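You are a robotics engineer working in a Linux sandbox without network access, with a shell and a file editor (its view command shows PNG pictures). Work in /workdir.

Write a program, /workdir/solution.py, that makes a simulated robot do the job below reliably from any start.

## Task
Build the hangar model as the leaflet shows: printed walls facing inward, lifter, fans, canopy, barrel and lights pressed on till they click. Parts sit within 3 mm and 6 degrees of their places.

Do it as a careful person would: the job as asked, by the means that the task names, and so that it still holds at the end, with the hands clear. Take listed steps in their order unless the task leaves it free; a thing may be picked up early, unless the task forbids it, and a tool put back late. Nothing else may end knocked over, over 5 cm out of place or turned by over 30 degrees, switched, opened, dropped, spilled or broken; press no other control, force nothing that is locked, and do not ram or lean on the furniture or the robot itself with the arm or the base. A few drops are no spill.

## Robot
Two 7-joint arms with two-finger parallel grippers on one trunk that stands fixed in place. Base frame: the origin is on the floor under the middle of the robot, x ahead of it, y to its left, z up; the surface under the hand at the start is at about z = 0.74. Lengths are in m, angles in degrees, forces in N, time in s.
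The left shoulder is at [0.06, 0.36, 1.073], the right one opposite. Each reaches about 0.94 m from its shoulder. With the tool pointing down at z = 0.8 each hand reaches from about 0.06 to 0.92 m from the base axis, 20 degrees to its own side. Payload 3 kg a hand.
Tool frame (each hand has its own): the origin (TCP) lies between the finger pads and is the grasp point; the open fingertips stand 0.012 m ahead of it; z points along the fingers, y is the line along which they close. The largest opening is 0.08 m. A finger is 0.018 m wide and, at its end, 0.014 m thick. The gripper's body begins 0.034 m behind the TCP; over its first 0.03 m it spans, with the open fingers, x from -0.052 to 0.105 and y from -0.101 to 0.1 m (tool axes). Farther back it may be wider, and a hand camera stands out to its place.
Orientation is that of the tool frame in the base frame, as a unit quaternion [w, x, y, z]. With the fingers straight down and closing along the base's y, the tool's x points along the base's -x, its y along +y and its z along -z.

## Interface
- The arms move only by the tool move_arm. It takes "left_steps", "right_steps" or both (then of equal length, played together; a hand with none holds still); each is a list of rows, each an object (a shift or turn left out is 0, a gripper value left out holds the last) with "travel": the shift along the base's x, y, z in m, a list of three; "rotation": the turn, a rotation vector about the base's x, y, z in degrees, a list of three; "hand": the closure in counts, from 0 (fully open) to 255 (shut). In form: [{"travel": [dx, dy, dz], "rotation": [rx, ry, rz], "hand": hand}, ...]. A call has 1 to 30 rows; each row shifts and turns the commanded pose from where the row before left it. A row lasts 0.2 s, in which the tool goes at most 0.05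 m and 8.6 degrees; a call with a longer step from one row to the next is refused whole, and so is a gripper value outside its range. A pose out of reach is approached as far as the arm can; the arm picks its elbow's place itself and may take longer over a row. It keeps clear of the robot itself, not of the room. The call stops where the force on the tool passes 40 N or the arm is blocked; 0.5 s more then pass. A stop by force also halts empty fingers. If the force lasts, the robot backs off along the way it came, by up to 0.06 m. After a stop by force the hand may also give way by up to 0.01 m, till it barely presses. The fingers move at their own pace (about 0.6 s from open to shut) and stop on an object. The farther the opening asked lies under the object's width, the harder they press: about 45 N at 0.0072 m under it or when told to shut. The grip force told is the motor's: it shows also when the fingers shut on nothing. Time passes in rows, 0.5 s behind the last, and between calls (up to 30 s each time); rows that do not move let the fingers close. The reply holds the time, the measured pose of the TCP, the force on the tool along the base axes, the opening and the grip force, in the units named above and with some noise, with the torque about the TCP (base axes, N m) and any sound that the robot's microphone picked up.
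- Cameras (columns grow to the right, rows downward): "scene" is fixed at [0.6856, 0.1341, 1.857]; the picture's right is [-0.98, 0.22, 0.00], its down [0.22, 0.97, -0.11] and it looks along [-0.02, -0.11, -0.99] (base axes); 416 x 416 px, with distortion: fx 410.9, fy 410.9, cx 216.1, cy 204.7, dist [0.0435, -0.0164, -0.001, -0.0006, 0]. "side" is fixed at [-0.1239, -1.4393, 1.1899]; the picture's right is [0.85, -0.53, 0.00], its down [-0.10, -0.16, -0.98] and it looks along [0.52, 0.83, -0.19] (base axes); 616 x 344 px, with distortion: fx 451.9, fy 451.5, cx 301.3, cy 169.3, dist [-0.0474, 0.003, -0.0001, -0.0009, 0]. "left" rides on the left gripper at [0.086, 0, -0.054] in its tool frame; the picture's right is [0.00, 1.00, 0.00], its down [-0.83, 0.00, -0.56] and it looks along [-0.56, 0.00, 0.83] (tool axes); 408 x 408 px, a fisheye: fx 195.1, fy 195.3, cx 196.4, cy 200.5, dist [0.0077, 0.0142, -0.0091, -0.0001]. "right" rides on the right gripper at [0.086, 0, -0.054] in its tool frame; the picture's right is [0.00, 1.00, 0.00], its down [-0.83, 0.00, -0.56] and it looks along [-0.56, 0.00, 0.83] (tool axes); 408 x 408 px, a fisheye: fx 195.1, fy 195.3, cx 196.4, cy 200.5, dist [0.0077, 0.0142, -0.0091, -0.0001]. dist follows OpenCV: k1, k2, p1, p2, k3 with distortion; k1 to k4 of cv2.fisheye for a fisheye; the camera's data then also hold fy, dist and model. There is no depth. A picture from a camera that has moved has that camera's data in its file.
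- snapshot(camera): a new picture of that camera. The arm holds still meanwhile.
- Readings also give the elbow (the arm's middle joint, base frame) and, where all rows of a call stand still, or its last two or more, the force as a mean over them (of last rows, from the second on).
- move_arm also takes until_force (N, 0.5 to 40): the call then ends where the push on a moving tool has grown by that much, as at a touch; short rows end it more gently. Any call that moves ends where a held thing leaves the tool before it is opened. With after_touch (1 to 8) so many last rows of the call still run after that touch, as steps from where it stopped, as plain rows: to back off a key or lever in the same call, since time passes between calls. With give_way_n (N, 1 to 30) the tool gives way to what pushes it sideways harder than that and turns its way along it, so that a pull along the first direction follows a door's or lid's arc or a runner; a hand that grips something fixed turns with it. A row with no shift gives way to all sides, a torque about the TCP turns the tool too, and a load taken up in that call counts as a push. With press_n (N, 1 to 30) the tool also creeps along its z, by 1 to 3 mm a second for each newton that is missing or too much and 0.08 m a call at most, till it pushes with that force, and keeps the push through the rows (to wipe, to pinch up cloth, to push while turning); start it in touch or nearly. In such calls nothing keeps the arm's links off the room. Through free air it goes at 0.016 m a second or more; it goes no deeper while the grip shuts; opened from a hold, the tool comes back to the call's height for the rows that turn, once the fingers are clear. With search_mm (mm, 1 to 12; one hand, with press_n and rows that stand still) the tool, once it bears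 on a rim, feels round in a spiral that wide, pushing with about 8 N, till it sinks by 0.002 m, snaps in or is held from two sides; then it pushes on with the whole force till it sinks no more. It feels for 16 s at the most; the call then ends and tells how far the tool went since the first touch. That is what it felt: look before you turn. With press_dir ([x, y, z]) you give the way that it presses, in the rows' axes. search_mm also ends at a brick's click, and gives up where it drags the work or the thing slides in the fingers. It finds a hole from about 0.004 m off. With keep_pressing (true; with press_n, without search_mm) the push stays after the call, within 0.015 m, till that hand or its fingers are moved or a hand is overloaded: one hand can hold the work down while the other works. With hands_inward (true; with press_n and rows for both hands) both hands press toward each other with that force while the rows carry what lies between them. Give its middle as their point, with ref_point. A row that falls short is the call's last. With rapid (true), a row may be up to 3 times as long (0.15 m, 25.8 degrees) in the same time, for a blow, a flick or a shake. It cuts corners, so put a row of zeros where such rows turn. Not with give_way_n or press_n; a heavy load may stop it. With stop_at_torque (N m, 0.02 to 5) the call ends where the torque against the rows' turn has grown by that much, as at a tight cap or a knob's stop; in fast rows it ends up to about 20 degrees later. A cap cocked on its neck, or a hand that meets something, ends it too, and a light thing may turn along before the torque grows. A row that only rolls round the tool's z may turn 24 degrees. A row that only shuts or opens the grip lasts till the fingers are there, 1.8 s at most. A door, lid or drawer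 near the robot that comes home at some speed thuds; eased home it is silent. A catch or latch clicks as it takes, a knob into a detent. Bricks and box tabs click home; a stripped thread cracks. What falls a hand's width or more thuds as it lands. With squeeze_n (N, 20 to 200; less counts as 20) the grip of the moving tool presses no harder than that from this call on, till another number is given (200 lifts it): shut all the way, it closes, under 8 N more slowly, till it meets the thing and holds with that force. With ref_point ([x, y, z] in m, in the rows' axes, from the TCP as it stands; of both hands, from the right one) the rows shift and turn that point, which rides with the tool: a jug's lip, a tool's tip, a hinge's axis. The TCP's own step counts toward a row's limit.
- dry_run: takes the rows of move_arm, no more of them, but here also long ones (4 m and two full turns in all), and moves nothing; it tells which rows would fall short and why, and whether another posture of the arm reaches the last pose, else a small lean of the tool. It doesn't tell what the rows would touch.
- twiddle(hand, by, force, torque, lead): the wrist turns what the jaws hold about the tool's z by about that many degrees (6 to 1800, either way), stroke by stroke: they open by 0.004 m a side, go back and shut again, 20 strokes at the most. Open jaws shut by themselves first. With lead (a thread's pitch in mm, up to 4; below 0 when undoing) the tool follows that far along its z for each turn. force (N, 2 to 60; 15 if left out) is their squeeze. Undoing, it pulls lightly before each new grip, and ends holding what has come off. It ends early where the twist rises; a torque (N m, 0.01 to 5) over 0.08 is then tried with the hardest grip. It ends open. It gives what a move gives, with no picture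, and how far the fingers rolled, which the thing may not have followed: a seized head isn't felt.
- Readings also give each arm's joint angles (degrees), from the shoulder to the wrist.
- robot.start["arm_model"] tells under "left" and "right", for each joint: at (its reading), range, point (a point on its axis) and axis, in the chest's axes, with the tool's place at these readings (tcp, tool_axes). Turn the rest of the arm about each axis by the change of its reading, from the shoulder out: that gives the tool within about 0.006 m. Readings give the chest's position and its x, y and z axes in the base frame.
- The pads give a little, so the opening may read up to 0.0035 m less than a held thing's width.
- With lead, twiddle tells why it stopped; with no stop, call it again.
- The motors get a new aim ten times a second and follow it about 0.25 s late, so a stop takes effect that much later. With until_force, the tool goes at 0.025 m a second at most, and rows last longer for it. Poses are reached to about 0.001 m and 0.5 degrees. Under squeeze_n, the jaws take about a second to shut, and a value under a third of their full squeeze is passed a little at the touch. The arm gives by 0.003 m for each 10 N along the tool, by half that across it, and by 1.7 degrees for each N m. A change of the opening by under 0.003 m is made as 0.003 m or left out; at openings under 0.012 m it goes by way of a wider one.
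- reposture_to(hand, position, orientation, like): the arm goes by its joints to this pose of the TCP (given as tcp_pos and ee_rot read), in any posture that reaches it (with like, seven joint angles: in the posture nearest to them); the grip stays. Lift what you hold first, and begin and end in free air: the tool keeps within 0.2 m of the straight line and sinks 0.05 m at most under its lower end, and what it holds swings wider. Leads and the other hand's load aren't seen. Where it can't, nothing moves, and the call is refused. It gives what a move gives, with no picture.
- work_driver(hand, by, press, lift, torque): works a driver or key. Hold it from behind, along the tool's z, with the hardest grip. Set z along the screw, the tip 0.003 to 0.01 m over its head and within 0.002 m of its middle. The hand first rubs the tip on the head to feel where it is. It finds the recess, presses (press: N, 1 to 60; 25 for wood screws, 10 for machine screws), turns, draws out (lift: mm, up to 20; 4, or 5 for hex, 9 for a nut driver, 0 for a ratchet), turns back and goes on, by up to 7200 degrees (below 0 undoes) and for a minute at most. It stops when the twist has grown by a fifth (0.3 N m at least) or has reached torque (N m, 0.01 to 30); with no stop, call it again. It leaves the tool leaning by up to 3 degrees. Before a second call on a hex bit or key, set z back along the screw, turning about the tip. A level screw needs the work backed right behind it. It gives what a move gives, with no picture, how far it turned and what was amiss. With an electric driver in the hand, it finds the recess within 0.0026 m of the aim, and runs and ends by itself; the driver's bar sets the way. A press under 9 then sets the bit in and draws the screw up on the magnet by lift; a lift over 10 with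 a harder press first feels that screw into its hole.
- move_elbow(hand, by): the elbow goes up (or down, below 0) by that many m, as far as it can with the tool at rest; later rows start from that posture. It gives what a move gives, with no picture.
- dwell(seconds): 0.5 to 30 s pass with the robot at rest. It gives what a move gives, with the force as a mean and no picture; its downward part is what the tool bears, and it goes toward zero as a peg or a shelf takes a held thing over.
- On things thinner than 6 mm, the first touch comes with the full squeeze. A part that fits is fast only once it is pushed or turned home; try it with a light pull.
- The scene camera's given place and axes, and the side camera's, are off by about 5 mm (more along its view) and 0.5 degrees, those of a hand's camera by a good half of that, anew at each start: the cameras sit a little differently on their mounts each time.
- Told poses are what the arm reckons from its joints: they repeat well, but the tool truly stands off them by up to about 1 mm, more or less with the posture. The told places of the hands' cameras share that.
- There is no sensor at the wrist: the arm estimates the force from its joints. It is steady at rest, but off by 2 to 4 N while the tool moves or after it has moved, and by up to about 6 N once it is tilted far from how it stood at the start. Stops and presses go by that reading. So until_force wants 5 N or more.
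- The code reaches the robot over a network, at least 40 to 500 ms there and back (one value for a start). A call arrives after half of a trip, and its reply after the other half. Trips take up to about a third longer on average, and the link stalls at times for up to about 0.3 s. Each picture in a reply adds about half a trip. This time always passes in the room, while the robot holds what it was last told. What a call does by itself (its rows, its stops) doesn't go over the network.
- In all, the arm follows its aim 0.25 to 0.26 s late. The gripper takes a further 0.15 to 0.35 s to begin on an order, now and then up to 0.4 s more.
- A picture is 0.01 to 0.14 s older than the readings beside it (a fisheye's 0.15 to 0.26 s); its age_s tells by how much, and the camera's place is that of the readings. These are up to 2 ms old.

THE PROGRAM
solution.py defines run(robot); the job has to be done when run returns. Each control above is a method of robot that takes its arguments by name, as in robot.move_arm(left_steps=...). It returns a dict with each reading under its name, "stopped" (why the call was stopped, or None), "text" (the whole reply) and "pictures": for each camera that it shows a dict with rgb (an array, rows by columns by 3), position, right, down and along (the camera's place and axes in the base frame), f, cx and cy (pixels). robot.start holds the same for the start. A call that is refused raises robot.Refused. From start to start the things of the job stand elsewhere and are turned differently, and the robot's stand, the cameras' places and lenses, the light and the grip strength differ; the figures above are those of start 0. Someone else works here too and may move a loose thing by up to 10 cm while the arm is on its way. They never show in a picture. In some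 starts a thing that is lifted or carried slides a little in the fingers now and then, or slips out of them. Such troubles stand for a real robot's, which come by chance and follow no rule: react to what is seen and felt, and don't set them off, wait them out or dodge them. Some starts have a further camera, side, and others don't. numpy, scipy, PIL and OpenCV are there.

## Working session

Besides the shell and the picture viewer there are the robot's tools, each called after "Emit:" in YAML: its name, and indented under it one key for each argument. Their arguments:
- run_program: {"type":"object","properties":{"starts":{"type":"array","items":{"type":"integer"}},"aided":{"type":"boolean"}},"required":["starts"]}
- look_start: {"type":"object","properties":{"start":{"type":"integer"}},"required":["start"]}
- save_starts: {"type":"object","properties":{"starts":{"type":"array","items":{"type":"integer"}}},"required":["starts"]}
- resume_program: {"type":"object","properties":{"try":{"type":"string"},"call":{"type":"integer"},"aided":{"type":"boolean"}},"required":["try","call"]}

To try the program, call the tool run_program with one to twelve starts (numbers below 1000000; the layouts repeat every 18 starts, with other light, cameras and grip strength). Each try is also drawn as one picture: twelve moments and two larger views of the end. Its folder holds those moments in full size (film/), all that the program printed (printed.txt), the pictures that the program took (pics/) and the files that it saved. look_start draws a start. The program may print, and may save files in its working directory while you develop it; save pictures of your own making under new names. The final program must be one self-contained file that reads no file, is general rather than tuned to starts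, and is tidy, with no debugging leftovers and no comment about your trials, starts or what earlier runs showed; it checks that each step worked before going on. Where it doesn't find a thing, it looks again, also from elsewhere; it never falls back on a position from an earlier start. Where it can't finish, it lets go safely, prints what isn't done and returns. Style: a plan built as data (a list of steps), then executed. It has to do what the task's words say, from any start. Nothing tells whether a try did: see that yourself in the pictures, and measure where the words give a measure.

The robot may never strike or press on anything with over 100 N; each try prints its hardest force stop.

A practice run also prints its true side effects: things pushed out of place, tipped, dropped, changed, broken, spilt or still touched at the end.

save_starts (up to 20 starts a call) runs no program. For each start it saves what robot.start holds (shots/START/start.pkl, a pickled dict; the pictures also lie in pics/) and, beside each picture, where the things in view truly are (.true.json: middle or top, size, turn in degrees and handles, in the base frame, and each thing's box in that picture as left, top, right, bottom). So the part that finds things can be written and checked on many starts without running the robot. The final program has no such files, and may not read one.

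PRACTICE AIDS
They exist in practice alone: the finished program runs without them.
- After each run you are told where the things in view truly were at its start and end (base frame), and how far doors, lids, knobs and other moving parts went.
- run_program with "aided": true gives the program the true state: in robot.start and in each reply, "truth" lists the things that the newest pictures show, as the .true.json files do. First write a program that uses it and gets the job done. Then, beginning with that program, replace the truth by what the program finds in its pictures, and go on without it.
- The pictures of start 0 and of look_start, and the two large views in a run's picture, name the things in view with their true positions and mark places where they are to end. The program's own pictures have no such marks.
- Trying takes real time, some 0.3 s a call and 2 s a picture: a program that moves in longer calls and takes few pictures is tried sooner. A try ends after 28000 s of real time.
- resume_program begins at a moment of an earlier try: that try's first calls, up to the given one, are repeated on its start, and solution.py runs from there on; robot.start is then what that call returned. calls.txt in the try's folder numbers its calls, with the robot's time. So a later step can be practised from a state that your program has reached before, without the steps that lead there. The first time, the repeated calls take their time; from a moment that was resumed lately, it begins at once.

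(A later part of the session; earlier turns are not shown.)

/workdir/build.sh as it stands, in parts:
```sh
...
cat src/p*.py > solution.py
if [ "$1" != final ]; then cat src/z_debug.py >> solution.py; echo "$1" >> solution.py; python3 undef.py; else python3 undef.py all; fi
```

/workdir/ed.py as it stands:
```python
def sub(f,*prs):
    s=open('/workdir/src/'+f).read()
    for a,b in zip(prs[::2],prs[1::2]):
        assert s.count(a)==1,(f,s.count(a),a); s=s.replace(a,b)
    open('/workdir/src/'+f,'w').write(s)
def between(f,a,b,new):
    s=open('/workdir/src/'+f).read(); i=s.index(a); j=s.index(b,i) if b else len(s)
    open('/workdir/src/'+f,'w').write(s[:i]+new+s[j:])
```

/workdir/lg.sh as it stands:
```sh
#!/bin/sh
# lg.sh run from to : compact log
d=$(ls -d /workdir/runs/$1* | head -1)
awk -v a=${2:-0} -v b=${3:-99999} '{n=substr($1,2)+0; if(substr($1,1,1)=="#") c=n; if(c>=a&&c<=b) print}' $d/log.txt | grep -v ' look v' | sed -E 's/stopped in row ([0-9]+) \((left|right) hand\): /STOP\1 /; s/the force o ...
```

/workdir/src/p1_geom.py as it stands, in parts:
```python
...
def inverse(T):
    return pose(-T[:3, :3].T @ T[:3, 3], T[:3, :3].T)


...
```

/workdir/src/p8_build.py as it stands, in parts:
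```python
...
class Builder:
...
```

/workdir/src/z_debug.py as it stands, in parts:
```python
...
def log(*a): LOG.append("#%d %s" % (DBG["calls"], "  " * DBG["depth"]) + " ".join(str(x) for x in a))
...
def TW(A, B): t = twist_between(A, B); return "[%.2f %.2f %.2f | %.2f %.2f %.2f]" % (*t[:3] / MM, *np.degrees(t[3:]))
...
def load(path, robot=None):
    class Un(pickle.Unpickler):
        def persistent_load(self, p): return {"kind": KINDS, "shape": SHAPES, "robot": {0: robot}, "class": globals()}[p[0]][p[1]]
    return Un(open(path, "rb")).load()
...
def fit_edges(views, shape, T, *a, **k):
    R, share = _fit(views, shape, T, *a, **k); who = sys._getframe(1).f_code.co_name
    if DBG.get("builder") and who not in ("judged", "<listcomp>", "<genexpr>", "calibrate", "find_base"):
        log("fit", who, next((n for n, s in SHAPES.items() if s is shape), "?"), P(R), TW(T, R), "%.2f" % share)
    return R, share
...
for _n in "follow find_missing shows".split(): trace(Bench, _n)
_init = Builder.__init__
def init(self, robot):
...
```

```bash
cd /workdir && grep -n "STEP 1[45]" runs/015_start18/log.txt; ./lg.sh 015_start18 535 565 200
```

```text
2533:#492 STEP 14 light(95, 60, 80) clock 1110
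2692:#521 STEP 15 light(-95, -35, 80) clock 1169
#535 fit resting_pose light (570.0 4.1 750.0 y-30.0 t0.1) [-0.04 -0.04 -0.00 | 0.00 0.03 -1.85] 0.70
#535 shows light(570.1 4.1 750.0 y-13.2 t0.0) (570.0 4.1 750.0 y-30.0 t0.1) [v164]
#535 fit sighting light (570.0 4.1 750.0 y-30.0 t0.1) [-0.00 -0.01 -0.01 | -0.00 0.03 -0.00] 0.69
#535 = True 0.1s
#536 . l 17 [ -0.08 -1.5 -37.32] uf=11 -> [570. 4.4 768.7] F [1.9, -1.4, 0.5] op32.4 
#537 . l 4 [ 0.02 -0.3 -2.22] -> [569.7 3.2 766.9] F [-0.4, 0.0, 2.2] op32.4 
#538 fit resting_pose light (569.7 4.3 750.5 y-30.3 t0.2) [-0.34 0.02 0.55 | -0.00 0.10 -2.08] 0.63
#538 shows light(570.1 4.1 750.0 y-13.2 t0.0) (569.7 4.3 750.5 y-30.3 t0.2) [v165]
#538 fit sighting light (569.7 4.1 750.6 y-30.3 t0.2) [0.04 -0.14 0.06 | 0.01 0.06 0.00] 0.58
#538 = True 0.1s
#539 . l 4 [0. 0. 0.] hand=255 -> [569.7 3.2 766.9] F [-0.5, 0.0, 2.1] op15.8 
#540 . l 6 [ 0. 0. 25.] -> [569.7 3.5 791.4] F [0.7, -0.1, 1.4] op15.8 
#540 fit light(-95, -35, 80) left(678.6 156.9 863.1 y149.4 t0.1) c0.6 op32
#541 . l 14 [108.99 154.32 102.04] -> [679.2 157.6 893.6] F [1.0, 1.4, 1.2] op15.8 
#542 fit fitted light (678.8 158.0 877.4 y-30.5 t0.3) [0.01 0.10 0.13 | 0.00 0.08 -0.00] 0.68
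#542 fit fitted light (682.7 155.7 884.3 y-30.5 t15.6) [0.13 0.07 0.60 | -0.00 0.25 -0.00] 0.38
#542 fit fitted light (680.8 156.8 883.4 y-30.5 t7.7) [-0.00 0.06 0.13 | -0.00 0.11 0.00] 0.43
#542 fit fitted light (678.8 158.0 882.7 y-30.5 t0.2) [-0.02 0.06 -0.56 | -0.00 -0.33 0.00] 0.43
#542 fit fitted light (676.9 159.1 884.6 y-30.5 t9.0) [-0.09 0.09 1.14 | -0.01 0.85 -0.00] 0.42
#542 fit fitted light (675.0 160.2 884.3 y-30.4 t16.4) [-0.04 0.05 0.31 | -0.01 0.22 -0.00] 0.40
#542 fit fitted light (682.7 155.7 880.1 y-30.5 t16.1) [-0.17 0.07 -0.59 | -0.00 -0.30 0.00] 0.31
#542 fit fitted light (680.8 156.8 879.2 y-30.5 t8.4) [-0.21 0.07 -1.15 | -0.00 -0.55 -0.00] 0.33
#542 fit fitted light (678.8 157.9 880.4 y-30.5 t0.3) [0.02 0.05 0.20 | 0.00 0.10 -0.00] 0.15
#542 fit fitted light (677.0 159.0 881.3 y-30.5 t8.7) [-0.01 0.06 0.86 | -0.00 0.52 -0.00] 0.35
#542 fit fitted light (675.0 160.2 881.1 y-30.4 t16.2) [-0.00 0.02 0.13 | -0.00 0.06 -0.00] 0.35
#542 fit fitted light (682.6 155.5 877.5 y-30.5 t15.8) [-0.06 -0.17 -0.18 | -0.00 0.02 0.00] 0.30
#542 fit fitted light (680.8 156.7 878.1 y-30.5 t7.2) [0.11 -0.01 0.81 | -0.00 0.57 0.00] 0.41
#542 fit fitted light (678.7 158.0 877.4 y-30.5 t0.6) [-0.08 0.05 0.22 | 0.00 0.36 -0.00] 0.71
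#542 fit fitted light (676.8 159.1 877.1 y-30.5 t7.8) [0.02 -0.01 -0.38 | -0.00 -0.35 0.00] 0.46
#542 fit fitted light (675.1 160.1 878.5 y-30.4 t16.1) [0.10 0.02 0.50 | 0.00 -0.11 -0.00] 0.37
#542 fit fitted light (682.8 155.7 875.1 y-30.5 t15.7) [0.10 0.12 0.32 | -0.00 0.13 -0.00] 0.49
#542 fit fitted light (681.0 156.8 874.0 y-30.5 t8.6) [0.16 0.12 -0.30 | 0.00 -0.80 -0.00] 0.45
#542 fit fitted light (678.8 158.0 873.3 y-30.5 t0.6) [0.01 0.06 -0.93 | -0.00 -0.76 -0.00] 0.39
#542 fit fitted light (676.8 159.1 874.1 y-30.5 t8.1) [-0.02 0.01 -0.33 | 0.00 -0.10 0.00] 0.18
#542 fit fitted light (675.0 160.1 875.8 y-30.4 t16.9) [-0.12 -0.01 0.78 | -0.00 0.67 -0.00] 0.38
#542 fit fitted light (682.6 155.6 871.5 y-30.5 t15.7) [-0.13 0.01 -0.20 | 0.00 0.16 -0.00] 0.22
#542 fit fitted light (680.7 156.7 873.0 y-30.5 t6.4) [0.18 -0.09 1.70 | 0.00 1.40 0.00] 0.40
#542 fit fitted light (678.9 157.8 872.3 y-30.5 t0.6) [0.16 -0.02 1.09 | 0.00 0.40 0.00] 0.39
#542 fit fitted light (676.9 159.0 871.7 y-30.5 t8.2) [0.05 -0.03 0.26 | 0.00 -0.00 0.00] 0.32
#542 fit fitted light (674.8 160.2 871.6 y-30.4 t15.9) [0.03 -0.02 -0.43 | 0.00 -0.29 0.00] 0.25
#542 fit fitted light (682.7 155.5 868.8 y-30.5 t15.8) [0.03 -0.07 0.11 | -0.00 0.01 0.00] 0.16
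#542 fit fitted light (680.7 156.8 868.1 y-30.5 t7.9) [-0.05 0.01 -0.24 | 0.00 -0.07 -0.00] 0.18
#542 fit fitted light (678.8 158.0 868.2 y-30.5 t0.4) [-0.03 0.04 0.01 | 0.00 0.14 -0.00] 0.21
#542 fit fitted light (676.8 159.1 868.5 y-30.5 t8.2) [0.01 0.01 0.00 | 0.00 -0.04 -0.00] 0.22
#542 fit fitted light (675.1 160.0 870.3 y-30.4 t17.1) [-0.09 -0.04 1.28 | -0.00 0.89 -0.00] 0.25
#542 fit fitted light (682.7 155.7 865.6 y-30.5 t15.8) [-0.06 0.06 -0.12 | 0.00 0.06 -0.00] 0.19
#542 fit fitted light (680.7 156.8 865.1 y-30.5 t7.9) [-0.08 0.02 -0.21 | -0.00 -0.08 -0.00] 0.23
#542 fit fitted light (678.7 158.0 864.8 y-30.5 t0.2) [-0.10 0.03 -0.48 | 0.00 -0.16 0.00] 0.18
#542 fit fitted light (676.6 159.2 864.5 y-30.5 t8.0) [-0.19 0.01 -0.99 | 0.00 -0.18 -0.00] 0.21
#542 fit fitted light (674.7 160.3 865.4 y-30.4 t16.1) [-0.10 -0.02 -0.64 | 0.00 -0.07 -0.00] 0.15
#542 fit sight base (713.5 60.6 765.4 y-90.6 t0.1) [1.06 0.82 -1.04 | -0.02 0.06 -0.01] 0.61
#543 . l 9 [ 0.8 -1.23 -15.06] uf=11 -> [679.6 156.2 878.9] F [1.4, 0.1, 1.7] op15.8 
#544 fit fitted light (679.2 156.5 862.7 y-30.5 t0.4) [-0.04 -0.07 0.01 | 0.00 0.14 0.00] 0.67
#544 fit fitted light (683.1 154.3 869.4 y-30.5 t15.6) [0.07 -0.02 0.24 | -0.00 0.17 -0.00] 0.42
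#544 fit fitted light (681.1 155.4 868.8 y-30.5 t7.7) [-0.01 -0.07 0.04 | -0.00 -0.01 0.00] 0.53
#544 fit fitted light (679.2 156.6 868.0 y-30.5 t0.2) [-0.04 0.04 -0.65 | 0.00 -0.36 -0.00] 0.43
#544 fit fitted light (677.4 157.7 869.3 y-30.5 t8.5) [0.01 -0.01 0.46 | -0.00 0.19 -0.00] 0.33
#544 fit fitted light (675.6 158.8 870.0 y-30.4 t16.5) [-0.01 0.02 0.63 | -0.00 0.21 0.00] 0.46
#544 fit fitted light (683.0 154.3 865.3 y-30.5 t15.7) [-0.31 -0.06 -0.80 | 0.00 0.04 0.00] 0.51
#544 fit fitted light (681.1 155.5 864.2 y-30.5 t8.4) [-0.27 -0.02 -1.51 | -0.00 -0.61 0.00] 0.50
#544 fit fitted light (679.1 156.6 865.5 y-30.5 t0.5) [-0.07 -0.07 -0.21 | -0.00 0.15 -0.00] 0.26
#544 fit fitted light (677.4 157.7 866.7 y-30.5 t8.7) [0.01 0.01 0.81 | 0.00 0.44 -0.00] 0.43
#544 fit fitted light (675.4 158.8 866.5 y-30.4 t16.3) [0.01 -0.03 0.03 | 0.00 -0.00 0.00] 0.42
#544 fit fitted light (683.1 154.2 864.2 y-30.5 t15.2) [0.31 -0.12 1.02 | 0.00 0.49 0.00] 0.41
#544 fit fitted light (681.3 155.4 863.6 y-30.5 t7.5) [0.17 0.03 0.85 | 0.00 0.27 -0.00] 0.53
#544 fit fitted light (679.0 156.6 862.7 y-30.5 t1.0) [-0.23 -0.07 0.01 | 0.00 0.67 0.00] 0.68
#544 fit fitted light (677.2 157.7 862.2 y-30.5 t7.7) [0.05 -0.06 -0.66 | 0.00 -0.57 0.00] 0.50
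#544 fit fitted light (675.5 158.7 863.8 y-30.4 t16.4) [0.04 -0.03 0.43 | 0.00 0.10 0.00] 0.37
#544 fit fitted light (683.1 154.4 860.3 y-30.5 t15.5) [-0.00 0.07 0.17 | -0.00 0.24 -0.00] 0.45
#544 fit fitted light (681.3 155.5 859.2 y-30.5 t8.2) [-0.02 0.07 -0.51 | -0.00 -0.46 -0.00] 0.39
#544 fit fitted light (679.2 156.6 858.5 y-30.5 t0.6) [-0.05 0.02 -1.13 | -0.00 -0.79 0.00] 0.36
#544 fit fitted light (677.5 157.6 861.4 y-30.5 t9.0) [0.05 -0.03 1.57 | 0.00 0.70 0.00] 0.44
#544 fit fitted light (675.6 158.7 861.1 y-30.4 t16.6) [-0.01 -0.01 0.72 | 0.00 0.35 -0.00] 0.39
#544 fit fitted light (683.2 154.3 857.4 y-30.5 t15.7) [0.11 0.01 0.20 | -0.00 0.00 -0.00] 0.20
#544 fit fitted light (681.2 155.4 858.3 y-30.5 t6.7) [0.27 -0.01 1.57 | 0.00 0.99 -0.00] 0.35
#544 fit fitted light (679.3 156.6 857.6 y-30.5 t0.8) [0.09 0.02 0.93 | 0.00 0.51 -0.00] 0.40
#544 fit fitted light (677.4 157.7 857.1 y-30.5 t8.2) [0.06 -0.02 0.18 | -0.00 -0.11 -0.00] 0.36
#544 fit fitted light (675.2 159.0 856.7 y-30.4 t16.0) [-0.02 -0.00 -0.75 | -0.00 -0.25 0.00] 0.29
#544 fit fitted light (683.1 154.3 854.2 y-30.5 t15.7) [-0.01 -0.04 0.02 | -0.00 0.01 -0.00] 0.17
#544 fit fitted light (681.4 155.4 854.3 y-30.5 t8.0) [0.26 0.02 0.56 | 0.00 -0.22 -0.00] 0.21
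#544 fit fitted light (679.2 156.6 853.6 y-30.5 t0.4) [-0.04 -0.01 -0.08 | -0.00 0.06 0.00] 0.17
#544 fit fitted light (677.2 157.8 853.8 y-30.5 t8.4) [-0.06 -0.00 -0.14 | -0.00 0.11 0.00] 0.18
#544 fit fitted light (675.6 158.7 855.3 y-30.4 t16.7) [-0.00 -0.00 0.91 | 0.00 0.40 -0.00] 0.27
#544 fit fitted light (683.1 154.4 850.9 y-30.5 t15.6) [-0.12 0.03 -0.18 | 0.00 0.12 -0.00] 0.21
#544 fit fitted light (681.2 155.4 850.4 y-30.5 t8.1) [-0.05 -0.00 -0.39 | -0.00 -0.36 0.00] 0.22
#544 fit fitted light (679.0 156.7 849.8 y-30.5 t0.2) [-0.22 -0.01 -0.90 | -0.00 -0.16 0.00] 0.24
#544 fit fitted light (677.1 157.9 850.4 y-30.5 t8.4) [-0.14 0.02 -0.50 | 0.00 0.14 0.00] 0.13
#544 fit fitted light (675.3 158.9 851.1 y-30.4 t16.3) [-0.06 -0.00 -0.33 | 0.00 0.04 -0.00] 0.10
#544 fit sight base (713.3 60.4 765.5 y-90.7 t0.2) [0.18 -0.12 0.03 | -0.05 0.02 -0.08] 0.65
#544 slide_in left (679.5 155.6 845.8 y-30.7 t0.2) 0.009 True
#545 . l 7 [ 0.38 -0.96 -5.9 ] uf=11 -> [680.6 155.6 872.2] F [0.7, 0.3, 2.8] op15.8 
#546 . l 9 [-0.59 -0.32 0.72] uf=11 -> [679.5 155.4 873.8] F [-0.7, 0.3, 3.6] op15.8 
#547 . l 9 [ 0.27 -0.09 -0.48] uf=11 -> [680.5 155. 873.6] F [0.6, -0.7, 2.4] op15.8 
#548 . l 9 [-0.33 0.15 -0.36] uf=11 -> [679.4 155.3 873.2] F [1.7, 0.7, 0.6] op15.8 
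#549 . l 9 [ 0.27 -0.03 -0.1 ] uf=11 -> [679.8 154.9 873.2] F [1.1, -1.6, 2.7] op15.8 
#550 . l 20 [ 0. 0. -19.2] uf=8 -> [679.9 155.8 869. ] F [0.7, 0.4, 1.8] op15.8 STOP9 force
#551 . l 30 [ 0. 0. -29.03] uf=30 -> [681.5 154.9 862.6] F [0.9, -1.2, 6.0] op15.6 STOP22 force
#552 fit fitted light (681.1 155.2 846.4 y-30.5 t0.2) [-0.00 0.04 -0.01 | -0.00 -0.00 -0.00] 0.49
#552 fit fitted light (685.0 153.0 853.1 y-30.5 t15.6) [-0.01 0.11 0.21 | -0.00 0.28 -0.00] 0.51
#552 fit fitted light (683.0 154.1 852.5 y-30.5 t7.7) [-0.07 0.07 0.09 | -0.00 0.12 -0.00] 0.51
#552 fit fitted light (681.1 155.3 851.6 y-30.5 t0.3) [-0.06 0.04 -0.76 | -0.00 -0.39 -0.00] 0.49
#552 fit fitted light (679.1 156.5 851.0 y-30.5 t7.4) [0.05 0.05 -1.55 | 0.00 -0.79 0.00] 0.75
#552 fit fitted light (677.5 157.5 854.0 y-30.4 t16.7) [-0.08 0.10 0.92 | -0.00 0.52 -0.00] 0.42
#552 fit fitted light (685.0 152.8 849.3 y-30.5 t16.5) [-0.10 -0.08 -0.61 | 0.00 -0.62 0.00] 0.43
#552 fit fitted light (683.1 154.0 849.4 y-30.5 t8.1) [0.00 -0.04 -0.11 | -0.00 -0.22 0.00] 0.34
#552 fit fitted light (681.1 155.3 850.9 y-30.5 t1.6) [-0.11 0.05 1.49 | -0.00 1.48 -0.00] 0.51
#552 fit fitted light (679.5 156.2 850.5 y-30.5 t7.9) [0.26 0.05 0.91 | -0.00 -0.25 -0.00] 0.79
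#552 fit fitted light (677.3 157.6 850.0 y-30.4 t16.2) [-0.02 0.08 -0.12 | -0.00 0.03 -0.00] 0.50
#552 fit fitted light (684.9 153.0 848.2 y-30.5 t15.0) [0.28 0.05 1.31 | -0.00 0.82 -0.00] 0.50
#552 fit fitted light (683.1 154.1 847.2 y-30.5 t7.4) [0.09 0.04 0.78 | -0.00 0.48 -0.00] 0.52
#552 fit fitted light (681.1 155.2 846.4 y-30.5 t0.2) [-0.00 0.03 -0.02 | -0.00 0.03 -0.00] 0.49
#552 fit fitted light (679.1 156.4 845.8 y-30.5 t7.5) [0.04 0.00 -0.84 | 0.00 -0.60 0.00] 0.50
#552 fit fitted light (677.0 157.6 845.6 y-30.5 t15.1) [0.16 -0.02 -1.50 | 0.00 -1.07 0.00] 0.35
#552 fit fitted light (684.9 152.8 843.8 y-30.5 t15.8) [-0.04 -0.10 -0.08 | 0.00 0.07 0.00] 0.20
#552 fit fitted light (683.0 154.1 843.0 y-30.5 t8.0) [-0.11 -0.01 -0.48 | -0.00 -0.10 -0.00] 0.20
#552 fit fitted light (681.1 155.3 842.9 y-30.5 t0.2) [-0.09 0.04 -0.50 | 0.00 -0.04 -0.00] 0.21
#552 fit fitted light (679.4 156.2 845.1 y-30.5 t8.9) [0.03 -0.01 1.49 | 0.00 0.73 -0.00] 0.51
#552 fit fitted light (677.3 157.4 844.6 y-30.4 t16.5) [-0.04 -0.03 0.51 | -0.00 0.36 0.00] 0.42
#552 fit fitted light (685.0 152.9 841.1 y-30.5 t15.9) [0.08 -0.02 0.19 | -0.00 -0.03 0.00] 0.14
#552 fit fitted light (683.1 154.0 840.8 y-30.5 t7.9) [0.10 -0.02 0.33 | -0.00 -0.00 -0.00] 0.12
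#552 fit fitted light (681.2 155.2 840.6 y-30.5 t0.3) [0.04 0.00 0.27 | 0.00 0.07 0.00] 0.12
#552 fit fitted light (679.2 156.3 840.6 y-30.5 t8.2) [-0.00 0.01 -0.02 | 0.00 0.01 -0.00] 0.13
#552 fit fitted light (677.3 157.5 841.1 y-30.4 t16.2) [-0.00 -0.00 -0.03 | 0.00 0.01 0.00] 0.15
#552 fit fitted light (684.9 152.9 837.4 y-30.5 t15.8) [-0.21 -0.03 -0.44 | -0.00 0.09 0.00] 0.23
#552 fit fitted light (683.1 154.1 837.7 y-30.5 t7.7) [0.05 0.03 0.25 | 0.00 0.13 -0.00] 0.34
#552 fit fitted light (681.0 155.3 837.1 y-30.5 t0.5) [-0.13 0.02 -0.26 | -0.00 0.29 -0.00] 0.40
#552 fit fitted light (679.1 156.4 836.9 y-30.5 t7.7) [-0.04 -0.00 -0.72 | -0.00 -0.43 0.00] 0.41
#552 fit fitted light (677.0 157.6 837.0 y-30.5 t15.7) [-0.05 -0.01 -1.17 | 0.00 -0.41 0.00] 0.31
#552 fit fitted light (685.0 152.9 834.8 y-30.5 t16.1) [0.03 -0.00 -0.04 | 0.00 -0.27 -0.00] 0.40
#552 fit fitted light (683.1 154.1 833.7 y-30.5 t8.5) [-0.11 0.01 -0.74 | 0.00 -0.63 0.00] 0.36
#552 fit fitted light (681.2 155.2 834.6 y-30.5 t0.2) [0.06 0.01 0.27 | 0.00 0.03 -0.00] 0.13
#552 fit fitted light (679.4 156.2 835.8 y-30.5 t8.9) [0.06 -0.03 1.20 | 0.00 0.70 -0.00] 0.34
#552 fit fitted light (677.5 157.3 835.7 y-30.4 t16.4) [0.03 0.00 0.64 | 0.00 0.24 -0.00] 0.31
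#552 = True 0.8s
#552 let_go left 0.0322
#553 . l 4 [0. 0. 0.] hand=152 -> [680. 155.2 862.3] F [0.9, 0.3, 0.8] op32.8 
#554 . l 7 [ 0. 0. 48.] -> [679.5 155.6 910. ] F [0.3, -0.6, -0.2] op32.8 
#555 . l 4 [0. 0. 0.] hand=255 -> [679.6 155.6 909.9] F [0.3, -0.8, -0.3] op0.0 
#556 . l 3 [-0.08 -0.03 0. ] uf=11 -> [679.6 155.6 909.9] F [0.3, -0.7, -0.4] op0.0 
#557 . l 28 [ 0. 0. -70.] uf=35 -> [681.6 155.4 882.2] F [-2.0, 2.1, 7.1] op0.0 STOP19 force
#558 . l 5 [ 0. 0. 28.4] -> [681.4 155.9 909.6] F [-0.3, -1.1, 1.7] op0.0 
#559 . l 4 [0. 0. 0.] hand=255 -> [681.3 155.9 909.5] F [-0.3, -1.1, 1.6] op0.0 
#560 . l 3 [-1.85 -0.29 0. ] uf=11 -> [680.5 155.1 909.7] F [1.1, -1.4, 1.9] op0.0 
#561 . l 28 [ 0. 0. -70.] uf=35 -> [680.5 154.8 881.9] F [-1.2, 0.8, 2.4] op0.0 STOP19 force
#562 . l 5 [ 0. 0. 28.7] -> [679.8 155.3 909.9] F [0.6, -0.4, -0.8] op0.0 
#563 shows light(679.5 155.6 845.8 y-30.7 t0.2) (679.5 155.6 845.8 y-30.7 t0.2) [v169]
#563 fit sighting light (679.6 155.6 845.8 y-30.7 t0.2) [0.06 0.07 0.05 | -0.02 0.02 0.00] 0.42
#563 = True 0.1s
#563 free_hands
#564 . l 18 [-287.94 186.08 92.6 ] -> [ 392.1 341.4 1002.4] F [1.8, -1.6, 0.2] op0.0 
#565 . r 7 [0. 0. 0.] -> [ 390.8 -340.6 1001.9] F [-0.3, 0.7, -0.4] op32.0 
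```

```bash
cd /workdir && ./lg.sh 015_start22 328 380 220
```

```text
#328 shows pillar(722.6 -40.9 765.3 y-0.2 t0.1) (722.6 -40.9 765.3 y-0.2 t0.1) [v109]
#328 fit sighting pillar (722.6 -41.0 765.5 y-0.1 t0.1) [0.00 -0.16 0.10 | 0.03 0.05 0.02] 0.78
#328 = True 0.1s
#328 STEP 9 pillar(95, 60, 0) clock 748
#328 study pillar(433.3 199.4 750.8 y-88.6 t90.0)
#329 . l 4 [0. 0. 0.] hand=0 -> [722.6 -40.7 879.1] F [-0.5, -0.3, 1.3] op80.0 
#330 . l 19 [-261.04 173.37 -62.47] -> [461.2 132.7 816.9] F [0.8, 0.9, 0.5] op80.0 
#332 . l 11 [ 78.3 150.67 0. ] -> [539.5 283.4 816.7] F [0.7, -0.5, -0.9] op80.0 
#334 . l 9 [ 4.4 -100.45 0. ] -> [544.1 182.4 816.7] F [1.1, 0.5, 0.9] op80.0 
#335 follow pillar(433.3 199.4 750.8 y-88.6 t90.0) [v110 v111 v112]
#335 = True 0.6s
#335 plan pillar(433.4 199.3 751.1 y-22.6 t90.0) (722.3 -135.9 765.3 y-90.2 t0.1) next_transfer
#337 = T6.0 left(440.2 202.6 757.6 y25.9 t40.0) c1.6 op38 > left(374.4 161.0 803.0 y135.0 t50.0) c1.5 op38 False 1.3s
#337 pick pillar(433.4 199.3 751.1 y-22.6 t90.0) left(440.2 202.6 757.6 y25.9 t40.0) c1.6 op38
#338 . l 4 [0. 0. 0.] hand=133 -> [544.1 182.5 816.7] F [1.0, 0.5, 0.7] op38.1 
#339 . l 29 [-104.84 20.83 -19.56] -> [437.9 202.2 797. ] F [1.2, -0.8, 2.0] op38.1 
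#340 fit resting_pose pillar (495.6 229.4 751.1 y-26.0 t90.0) [0.01 -0.12 0.89 | 0.04 -0.00 -0.00] 0.90
#340 shows pillar(433.4 199.3 751.1 y-22.6 t90.0) (495.6 229.4 751.1 y-26.0 t90.0) [v113]
#340 fit sighting pillar (495.6 229.4 751.1 y-40.3 t90.0) [0.02 0.00 -0.00 | 0.00 -0.00 -0.01] 0.91
#340 = True 0.1s
#341 . l 17 [ 1.53 -0.16 -36.42] uf=11 -> [440. 202.6 760.6] F [1.5, -1.8, 1.1] op38.1 
#342 . l 4 [-0.57 -0.56 -3.02] -> [439.3 201.8 757.7] F [1.6, -1.4, 1.0] op38.1 
#343 fit resting_pose pillar (495.7 229.3 750.7 y-34.8 t90.0) [-0.32 -0.19 -0.08 | 0.08 -0.00 -0.00] 0.85
#343 shows pillar(433.4 199.3 751.1 y-22.6 t90.0) (495.7 229.3 750.7 y-34.8 t90.0) [v114]
#343 fit sighting pillar (495.8 229.2 750.7 y-74.5 t90.0) [-0.00 -0.06 -0.02 | 0.01 -0.02 -0.03] 0.88
#343 = True 0.1s
#344 . l 4 [0. 0. 0.] hand=255 -> [439.2 201.8 757.7] F [1.6, -1.3, 1.1] op22.0 
#345 . l 6 [ 0. 0. 25.] -> [438.8 201.8 782.6] F [1.3, -0.5, -1.2] op22.0 
#345 set_down left(374.4 161.0 803.0 y135.0 t50.0) c1.5 op38
#346 . l 28 [-66.99 -40.49 40.13] -> [386.7 156.5 824.1] F [0.9, -1.1, -0.8] op22.0 ELBOW[0.23, 0.4871, 1.321] STOP21 the arm was blocked (forearm on something outside); the commanded pose is now t
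#346 TROUBLE the left arm: STOP21 the arm was blocked (forearm on something outside); the commanded pose is now the measured one
#346 free_hands
#346 set_down left(440.2 202.6 757.6 y25.9 t40.0) c1.6 op38
#347 . l 24 [ 53.19 45.95 -42.23] -> [422.8 187.8 824.3] F [0.2, -2.3, -1.1] op0.0 STOP13 the held thing left the tool; the commanded pose is now the measured one
#347 TROUBLE the left arm: STOP13 the held thing left the tool; the commanded pose is now the measured one
#347 free_hands
#347 look_at_base
#348 . l 30 [-32.74 152.22 178.7 ] -> [ 388.7 339.2 1003. ] F [1.3, -2.0, -0.5] op0.0 
#349 . l 2 [0. 0. 0.] -> [ 388.7 339.1 1003. ] F [1.3, -2.0, -0.6] op0.0 
#350 . r 23 [268.86 344.37 -72.55] -> [660.7 6.8 928.9] F [0.0, -0.5, 0.6] op36.2 
#351 study pillar(470.4 224.8 754.2 y107.7 t78.5)
#352 . l 4 [0. 0. 0.] hand=0 -> [ 389.1 339.1 1003.1] F [-0.8, -0.2, -0.9] op80.0 
#353 . r 21 [-268.86 -344.37 72.55] -> [ 391.2 -338. 1002.1] F [-1.4, 0.5, -0.2] op36.2 ELBOW[0.0062, -0.6149, 1.2699] 
#354 . l 25 [ 59.88 -244.52 -175.46] -> [448.7 94.2 827.9] F [0.9, -0.3, 1.4] op80.0 
#356 . l 11 [ 48.29 163.78 0. ] -> [497. 258.6 827.8] F [0.0, -0.9, 0.0] op80.0 
#358 . l 9 [ 24.93 -93.55 0. ] -> [522. 164.8 827.8] F [1.1, 0.5, 0.1] op80.0 
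#359 follow pillar(470.4 224.8 754.2 y107.7 t78.5) [v116 v117 v118]
#359 = True 0.6s
#360 . l 4 [0. 0. 0.] hand=0 -> [521.9 164.8 827.8] F [1.0, 0.6, 0.2] op80.0 
#361 . l 10 [ -73.62 -110.73 -10.35] -> [448.5 53.7 817.7] F [-0.2, 0.0, 0.8] op80.0 
#363 . l 11 [ 32.43 163.64 0. ] -> [481.3 217.5 817.6] F [0.8, -0.1, -0.4] op80.0 
#365 . l 9 [ 34.56 -86.25 0. ] -> [515.7 130.9 817.2] F [0.3, 0.0, 1.0] op80.0 
#366 follow pillar(416.8 148.3 750.9 y-15.9 t90.0) [v119 v120 v121]
#366 = True 0.6s
#366 plan pillar(464.0 200.2 750.8 y-38.6 t90.0) (723.3 -136.0 764.7 y-90.2 t0.2) next_transfer
#368 = T6.0 left(422.0 154.0 757.4 y47.7 t40.0) c1.6 op38 > left(374.4 140.0 803.0 y135.0 t50.0) c1.5 op38 False 2.0s
#368 pick pillar(464.0 200.2 750.8 y-38.6 t90.0) left(422.0 154.0 757.4 y47.7 t40.0) c1.6 op38
#369 . l 4 [0. 0. 0.] hand=133 -> [515.7 130.9 817.2] F [0.3, 0.0, 1.1] op38.1 
#370 . l 26 [-94.49 21.62 -19.84] -> [420.5 151.5 797.9] F [0.7, -0.3, -0.5] op38.1 
#371 fit resting_pose pillar (463.9 199.6 750.8 y-41.3 t90.0) [-0.01 -0.30 0.61 | 0.08 -0.00 -0.00] 0.91
#371 shows pillar(464.0 200.2 750.8 y-38.6 t90.0) (463.9 199.6 750.8 y-41.3 t90.0) [v122]
#371 fit sighting pillar (463.9 199.6 750.8 y-66.9 t90.0) [-0.01 0.00 -0.00 | -0.00 -0.02 -0.01] 0.91
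#371 = True 0.1s
#372 . l 17 [ 1.41 1.8 -37.56] uf=11 -> [422.2 153.4 760.1] F [2.1, -1.1, 1.0] op38.1 
#373 . l 4 [-0.29 -0.1 -2.76] -> [422.4 153.9 757.4] F [1.8, -0.9, 0.5] op38.1 
#374 fit resting_pose pillar (463.9 199.7 750.8 y-47.7 t90.0) [-0.05 -0.01 -0.10 | 0.00 -0.00 -0.00] 0.85
#374 shows pillar(464.0 200.2 750.8 y-38.6 t90.0) (463.9 199.7 750.8 y-47.7 t90.0) [v123]
#374 fit sighting pillar (463.9 199.7 750.8 y-54.4 t90.0) [0.01 -0.00 -0.02 | 0.00 -0.01 -0.01] 0.82
#374 = True 0.1s
#375 . l 4 [0. 0. 0.] hand=255 -> [422.4 153.9 757.4] F [1.8, -0.8, 0.6] op22.0 
#376 . l 6 [ 0. 0. 25.] -> [422.2 153.6 782. ] F [1.1, -0.8, -1.2] op22.0 
#376 set_down left(374.4 140.0 803.0 y135.0 t50.0) c1.5 op38
#377 . l 27 [-48.79 -15.6 40.26] -> [377.8 122. 824.6] F [1.1, 1.0, -0.8] op22.0 ELBOW[0.251, 0.4899, 1.303] STOP22 the arm was blocked (forearm on something outside); the commanded pose is now t
#377 TROUBLE the left arm: STOP22 the arm was blocked (forearm on something outside); the commanded pose is now the measured one
#377 free_hands
#377 set_down left(422.0 154.0 757.4 y47.7 t40.0) c1.6 op38
#378 . l 26 [ 44.68 32.51 -47.14] -> [421.5 154.6 776.8] F [0.6, -1.5, 0.2] op22.0 
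#379 fit fitted pillar (463.2 200.3 770.4 y174.6 t89.8) [0.17 -0.21 -0.02 | -0.02 -0.15 -0.01] 0.79
#379 fit fitted pillar (461.6 197.9 758.5 y48.9 t74.3) [-0.57 -0.48 -1.63 | -0.00 -0.21 -0.01] 0.52
#379 fit fitted pillar (463.3 200.0 766.1 y49.9 t81.9) [-1.39 -0.42 -1.59 | 0.01 0.21 -0.02] 0.66
#379 fit fitted pillar (462.6 199.0 772.6 y53.2 t86.8) [-3.63 -0.61 1.26 | 0.02 3.29 -0.01] 0.57
#379 fit fitted pillar (464.9 201.4 783.4 y-134.3 t82.2) [-1.76 -0.72 -1.51 | -0.06 0.23 -0.01] 0.36
#379 fit fitted pillar (464.3 200.7 792.8 y-133.2 t73.7) [-1.16 -0.82 -1.41 | -0.13 -0.25 -0.02] 0.33
#379 fit fitted pillar (461.0 197.3 756.3 y48.9 t74.3) [-0.02 -0.48 -0.52 | 0.01 -0.23 -0.01] 0.52
#379 fit fitted pillar (463.3 200.1 767.0 y51.0 t84.6) [2.46 -0.37 -1.19 | -0.05 -2.55 -0.01] 0.72
#379 fit fitted pillar (463.4 200.5 770.1 y56.8 t88.1) [-3.21 -0.21 -0.39 | 0.02 2.02 -0.01] 0.71
#379 fit fitted pillar (464.4 200.8 779.0 y-135.0 t83.8) [-2.98 -0.74 -0.49 | -0.09 1.85 -0.00] 0.50
#379 fit fitted pillar (463.7 200.1 789.9 y-133.2 t74.0) [-0.83 -0.80 -0.66 | -0.14 0.10 -0.02] 0.36
#379 fit fitted pillar (460.5 196.8 754.5 y48.9 t74.7) [0.97 -0.48 0.40 | 0.03 -0.62 -0.01] 0.51
#379 fit fitted pillar (463.2 200.2 768.2 y54.7 t87.5) [6.65 -0.31 -0.59 | -0.07 -5.43 -0.02] 0.74
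#379 fit fitted pillar (463.2 200.3 770.6 y-168.0 t89.6) [0.33 -0.21 -0.02 | -0.02 -0.34 -0.01] 0.79
#379 fit fitted pillar (463.2 200.1 772.6 y-138.3 t87.1) [-6.20 -0.31 1.25 | -0.10 5.20 -0.00] 0.78
#379 fit fitted pillar (463.1 199.5 787.0 y-133.3 t74.4) [-0.58 -0.78 0.15 | -0.13 0.52 -0.01] 0.41
#379 fit fitted pillar (460.2 196.5 752.4 y49.0 t74.9) [1.68 -0.45 1.11 | 0.03 -0.84 -0.01] 0.45
#379 fit fitted pillar (462.2 198.5 761.0 y50.4 t83.4) [2.18 -0.57 0.74 | -0.05 -1.30 -0.01] 0.58
#379 fit fitted pillar (463.2 200.2 771.3 y-137.9 t87.0) [4.08 -0.25 0.03 | -0.00 -2.89 -0.01] 0.74
#379 fit fitted pillar (463.2 199.9 774.7 y-134.7 t83.3) [-1.15 -0.53 0.67 | -0.11 1.39 -0.01] 0.72
#379 fit fitted pillar (462.4 198.8 784.4 y-133.2 t74.4) [0.13 -0.75 1.01 | -0.14 0.47 -0.01] 0.54
#379 fit fitted pillar (460.5 197.0 747.6 y48.9 t74.2) [0.09 -0.37 0.01 | 0.04 -0.08 -0.01] 0.33
#379 fit fitted pillar (462.5 199.0 756.3 y50.1 t82.5) [0.53 -0.49 -0.02 | 0.01 -0.42 -0.01] 0.40
#379 fit fitted pillar (464.2 200.9 767.0 y-138.6 t87.3) [2.74 -0.56 -1.19 | -0.02 -2.59 -0.01] 0.59
#379 fit fitted pillar (463.7 200.6 773.0 y-134.2 t81.8) [0.04 -0.43 -0.34 | 0.02 -0.16 -0.02] 0.70
#379 fit fitted pillar (463.2 199.7 780.4 y-133.3 t74.8) [-1.12 -0.69 0.13 | -0.14 0.90 -0.01] 0.55
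#379 fit fitted pillar (460.5 197.0 744.5 y48.9 t74.1) [0.02 -0.33 -0.02 | 0.04 -0.04 -0.01] 0.32
#379 fit fitted pillar (462.4 199.0 752.8 y50.0 t82.2) [0.07 -0.41 -0.03 | 0.02 -0.08 -0.01] 0.34
#379 fit fitted pillar (463.5 200.0 762.7 y-146.4 t88.8) [1.42 -0.61 -0.03 | -0.08 -1.13 -0.01] 0.48
#379 fit fitted pillar (464.2 201.0 771.3 y-134.0 t80.6) [1.23 -0.51 -1.08 | 0.00 -1.34 -0.02] 0.64
#379 fit fitted pillar (463.8 200.5 777.0 y-133.3 t75.1) [-1.84 -0.62 -0.71 | -0.11 1.19 -0.01] 0.63
#379 fit fitted pillar (460.5 197.0 741.5 y48.9 t74.1) [0.03 -0.30 0.00 | 0.04 -0.04 -0.01] 0.31
#379 fit fitted pillar (462.3 199.0 749.7 y50.0 t82.1) [0.00 -0.38 -0.01 | 0.02 -0.02 -0.01] 0.32
#379 fit fitted pillar (463.4 200.1 758.5 y177.4 t89.7) [0.20 -0.48 -0.02 | -0.03 -0.17 -0.01] 0.36
#379 fit fitted pillar (463.6 200.2 767.6 y-134.2 t81.4) [0.66 -0.60 -0.00 | -0.08 -0.50 -0.01] 0.50
#379 fit fitted pillar (463.1 199.7 775.0 y-133.2 t74.4) [-0.53 -0.60 -0.00 | -0.09 0.44 -0.01] 0.56
#380 . l 14 [ 0. 0. -20.34] uf=6 -> [422. 154.3 757.5] F [2.1, 0.5, 3.7] op22.0 
#380 let_go left 0.038
```

```bash
cd /workdir && sed -i "s/grep -v ' look v'/grep -v -e ' look v' -e 'fit fitted' -e 'fit sighting' -e ' shows '/" lg.sh && python3 - <<'E'
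from ed import *
sub('z_debug.py','("judged", ','("judged", "fitted", ',
'_init = Builder.__init__','''_sl = Builder.sight_load
def sight_load(self, arm, view):
    g = arm.grasp; r = _sl(self, arm, view); log("load v%d" % view.n, TW(inverse(g), inverse(arm.grasp)), r); return r
Builder.sight_load = sight_load
_init = Builder.__init__''')
E
ls runs/015_start22 runs/015_start22/film; sed -n '344,348p' runs/015_start22/calls.txt | cut -c1-300
```

```text
runs/015_start22:
calls.txt
end.pkl
film
film.png
log.txt
pics
printed.txt
solution.py
state0_70.pkl
state1_100.pkl
state2_129.pkl
state3_160.pkl
state4_213.pkl
state5_246.pkl
state6_246.pkl
state7_274.pkl
state8_301.pkl
state9_328.pkl
trouble346.pkl
trouble347.pkl
trouble377.pkl
trouble405.pkl
trouble433.pkl
trouble461.pkl
trouble489.pkl
trouble517.pkl
views.pkl

runs/015_start22/film:
00_0s.png
01_42s.png
02_87s.png
03_164s.png
04_233s.png
05_328s.png
06_407s.png
07_562s.png
08_779s.png
09_967s.png
10_1136s.png
11_1299s.png
344 782.9 s move_arm
345 784.9 s move_arm
346 791.0 s move_arm
347 794.4 s move_arm
348 801.3 s move_arm
```

View /workdir/runs/015_start22/film.png

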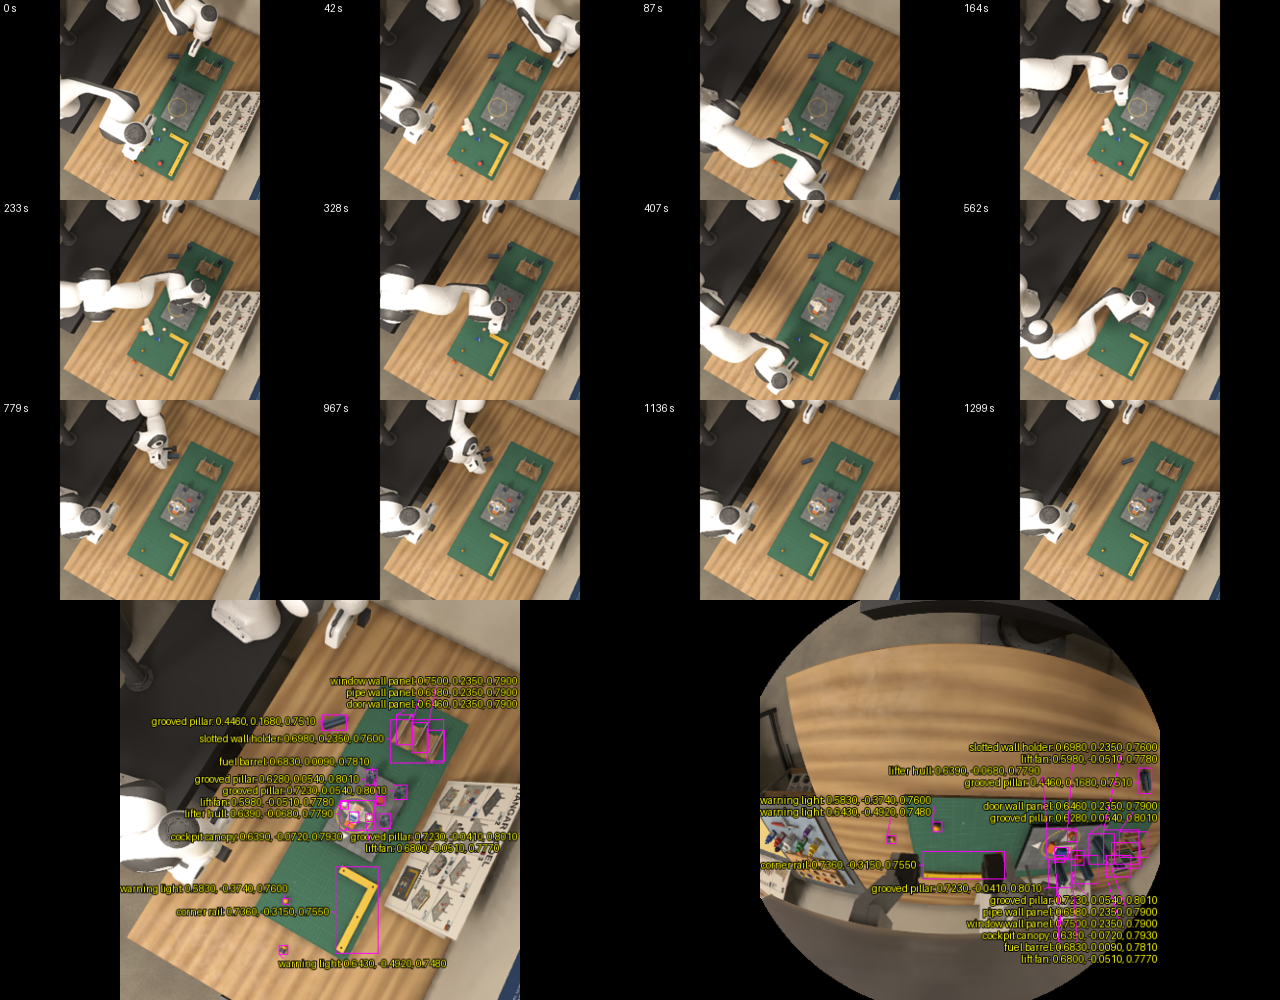

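```bash
cd /workdir; python3 -c "
import pickle
s=pickle.load(open('shots/0/start.pkl','rb'))
for h in ('left','right'):
  for k,v in s['arm_model'][h].items(): print(h,k,v)
"; ./lg.sh 015_start20 195 205 200;  ./lg.sh 015_start20 238 244 200; ./lg.sh 015_start21 188 192 200; ./lg.sh 015_start21 410 415 200; ./lg.sh 015_start21 484 487 200; ./lg.sh 015_start31 452 455 200
```

```text
left at [4.81, -9.56, 4.51, 137.25, 0.96, 52.27, 8.69]
left range [[-164.0, 164.0], [-99.0, 99.0], [-164.0, 164.0], [6.0, 174.0], [-164.0, 164.0], [-33.0, 179.0], [-209.0, 119.0]]
left point [[0.06, 0.36, 0.0], [0.06, 0.36, 0.0], [0.0077, 0.3644, 0.3116], [0.0879, 0.3511, 0.3253], [0.4379, 0.2964, 0.1556], [0.4379, 0.2964, 0.1556], [0.5249, 0.2831, 0.0487]]
left axis [[0.0, 0.0, -1.0], [0.0838, 0.9965, 0.0], [0.1656, -0.0139, -0.9861], [0.1608, 0.9869, 0.0131], [-0.782, 0.1193, 0.6117], [0.1507, 0.9886, -0.0002], [-0.0002, 0.0002, 1.0]]
left slides [False, False, False, False, False, False, False]
left tcp [0.525, 0.2831, -0.0513]
left tool_axes [[-1.0, -0.0004, -0.0002], [-0.0004, 1.0, -0.0002], [0.0002, -0.0002, -1.0]]
right at [8.05, 3.59, 5.44, 126.69, -0.44, 49.7, 13.76]
right range [[-164.0, 164.0], [-99.0, 99.0], [-164.0, 164.0], [6.0, 174.0], [-164.0, 164.0], [-33.0, 179.0], [-209.0, 119.0]]
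right point [[0.06, -0.36, 0.0], [0.06, -0.36, 0.0], [0.0796, -0.3572, 0.3154], [0.1597, -0.338, 0.3102], [0.4962, -0.2561, 0.125], [0.4962, -0.2561, 0.125], [0.5817, -0.2352, 0.018]]
right axis [[0.0, 0.0, 1.0], [-0.1401, 0.9901, 0.0], [0.0621, 0.0088, 0.998], [-0.2332, 0.9724, 0.0059], [0.7411, 0.1817, -0.6464], [-0.2381, 0.9712, 0.0001], [0.0005, 0.0002, -1.0]]
right slides [False, False, False, False, False, False, False]
right tcp [0.5818, -0.2352, -0.082]
right tool_axes [[-1.0, -0.0003, -0.0005], [-0.0003, 1.0, 0.0002], [0.0005, 0.0002, -1.0]]
#195 . r 13 [ 0. 0. -12.82] uf=8 -> [638. -77.1 790.5] F [-1.9, 0.9, -0.7] op30.9 STOP6 force
#196 . r 30 [ 0. 0. -29.03] uf=30 -> [638.2 -76.9 786.8] F [-1.2, 0.4, 1.4] op30.9 STOP18 force
#197 = True 2.9s
#197 let_go right 0.048
#198 . r 4 [0. 0. 0.] hand=102 -> [638.2 -76.8 785.7] F [-0.6, 2.0, 0.2] op47.9 
#199 . r 7 [ 0. 0. 48.] -> [637.5 -77. 833.7] F [-0.9, 1.9, -0.8] op47.9 
#200 . r 4 [0. 0. 0.] hand=255 -> [637.5 -77. 833.7] F [-1.0, 2.0, -0.8] op0.0 
#201 . r 14 [ 1.23 33.91 0. ] uf=11 -> [639.6 -42.5 833.7] F [-0.5, 0.1, 0.0] op0.0 
#202 . r 28 [ 0. 0. -70.] uf=35 -> [643.3 -41.5 802.4] F [-0.3, 2.5, 0.9] op0.0 snap STOP21 force
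#203 . r 6 [-4.07 -1.79 32.4 ] -> [638.9 -42.6 834.8] F [-0.9, 0.6, -1.2] op0.0 
#203 TROUBLE the right arm: it fell short
#203 free_hands
#203 look_at_base
#204 . r 16 [17.19 46.95 95.48] -> [656. 4.8 930.1] F [-0.2, 0.4, 0.0] op0.0 
#205 study lifter(639.0 -67.0 765.5 y-89.9 t0.1)
#238 . r 7 [ 0. 0. 48.] -> [636.1 -78. 833.5] F [-2.2, 2.0, -1.8] op48.3 
#239 . r 4 [0. 0. 0.] hand=255 -> [636.1 -78. 833.4] F [-2.1, 2.2, -1.8] op0.0 
#240 . r 13 [ 0.15 31.19 0. ] uf=11 -> [636.2 -47.5 833.2] F [-0.2, 0.8, -0.5] op0.0 
#241 . r 29 [ 0. 0. -70.] uf=35 -> [641.1 -45.8 801.2] F [0.0, 0.1, 0.3] op0.0 snap STOP22 force
#242 . r 6 [-4.85 -0.91 32.9 ] -> [635.5 -46. 834.1] F [0.1, 1.1, -0.6] op0.0 
#242 TROUBLE the right arm: it fell short
#242 free_hands
#242 look_at_base
#243 . r 17 [18.18 46.55 96. ] -> [654.3 0.2 929.9] F [-0.2, 0.9, 0.7] op0.0 
#244 study lifter(636.5 -70.6 765.3 y-89.8 t0.1)
#188 . r 4 [0. 0. 0.] hand=255 -> [687.8 -76.4 832.3] F [-1.4, 0.0, -0.8] op0.0 
#189 . r 13 [ 1.28 32.85 0. ] uf=11 -> [688.7 -43. 832.6] F [-1.8, -1.5, 0.2] op0.0 
#190 . r 29 [ 0. 0. -70.] uf=35 -> [693.3 -42.2 802. ] F [-2.4, -2.6, 0.2] op0.0 snap STOP23 force
#191 . r 6 [-4.52 -1.15 31.6 ] -> [688.2 -43.2 833.3] F [0.0, 1.0, -1.3] op0.0 
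#191 TROUBLE the right arm: it fell short
#191 free_hands
#191 look_at_base
#192 . r 17 [20.25 44.08 95.66] -> [708.3 1.2 929.1] F [-1.5, -0.7, -2.2] op0.0 
#410 . l 4 [-0.42 -0.23 -3.1 ] -> [558.9 377.9 760.1] F [-1.4, -0.4, -1.6] op38.3 
#411 fit resting_pose pillar (561.2 442.7 750.8 y-42.8 t90.0) [-0.18 -0.26 -0.17 | -0.09 -0.00 0.00] 0.86
#411 = True 0.1s
#412 . l 4 [0. 0. 0.] hand=255 -> [558.9 377.9 760.1] F [-1.3, -0.3, -1.6] op21.5 
#413 . l 6 [ 0. 0. 25.] -> [558.8 377.7 785.1] F [1.4, -1.4, -2.5] op21.5 
#413 set_down left(421.9 264.8 805.5 y180.0 t50.0) c1.5 op38
#414 . l 27 [-135.03 -112.16 40.04] -> [440.9 279.7 824.7] F [1.0, 0.0, -0.2] op21.1 ELBOW[0.189, 0.4879, 1.3449] STOP22 the arm was blocked (forearm on something outside); the commanded pose is now t
#414 TROUBLE the left arm: STOP22 the arm was blocked (forearm on something outside); the commanded pose is now the measured one
#414 free_hands
#414 set_down left(559.1 377.7 760.6 y88.0 t40.0) c1.6 op38
#415 . l 25 [118.16 98.15 -40.55] -> [450.5 287. 825.2] F [1.2, -0.8, -1.1] op21.1 ELBOW[0.1901, 0.4871, 1.3442] STOP5 the arm was blocked; the commanded pose is now the measured one
#415 TROUBLE the left arm: STOP5 the arm was blocked; the commanded pose is now the measured one
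#415 free_hands
#415 set_down left(559.1 377.7 760.6 y88.0 t40.0) c1.6 op38
#484 . l 15 [ 18.48 263.77 -29.91] -> [760.5 335.3 849.1] F [-0.9, -1.2, -1.0] op79.9 
#486 . l 14 [-171.82 120.02 -32.2 ] -> [636.1 415.9 849.8] F [-0.4, 0.1, -0.5] op79.9 STOP8 the arm was blocked; the commanded pose is now the measured one
#486 TROUBLE the left arm: STOP8 the arm was blocked; the commanded pose is now the measured one
#486 free_hands
#486 look_at_base
#487 . l 18 [-246.44 -75.68 153.2 ] -> [ 389.6 339.4 1003. ] F [-0.6, 0.1, -1.4] op79.9 
#452 fit resting_pose pillar (594.9 143.6 750.7 y-46.8 t90.0) [-0.14 -0.21 0.16 | -0.03 0.00 0.00] 0.90
#452 = True 0.1s
#453 . l 4 [0. 0. 0.] hand=255 -> [534.1 155.1 756.5] F [-0.1, 1.4, 0.1] op22.0 
#454 . l 6 [ 0. 0. 25.] -> [533.5 154.9 781.6] F [0.6, 0.7, 0.9] op22.0 
#454 set_down left(472.4 90.7 803.0 y135.0 t50.0) c1.6 op38
#455 . l 29 [-60.94 -65.28 41.13] -> [474.2 90.1 822.9] F [-0.1, 0.6, 1.6] op22.0 ELBOW[0.2969, 0.5471, 1.197] STOP26 the arm was blocked; the commanded pose is now the measured one
#455 TROUBLE the left arm: STOP26 the arm was blocked; the commanded pose is now the measured one
#455 free_hands
#455 set_down left(533.8 154.9 757.4 y-10.1 t40.0) c1.8 op38
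```

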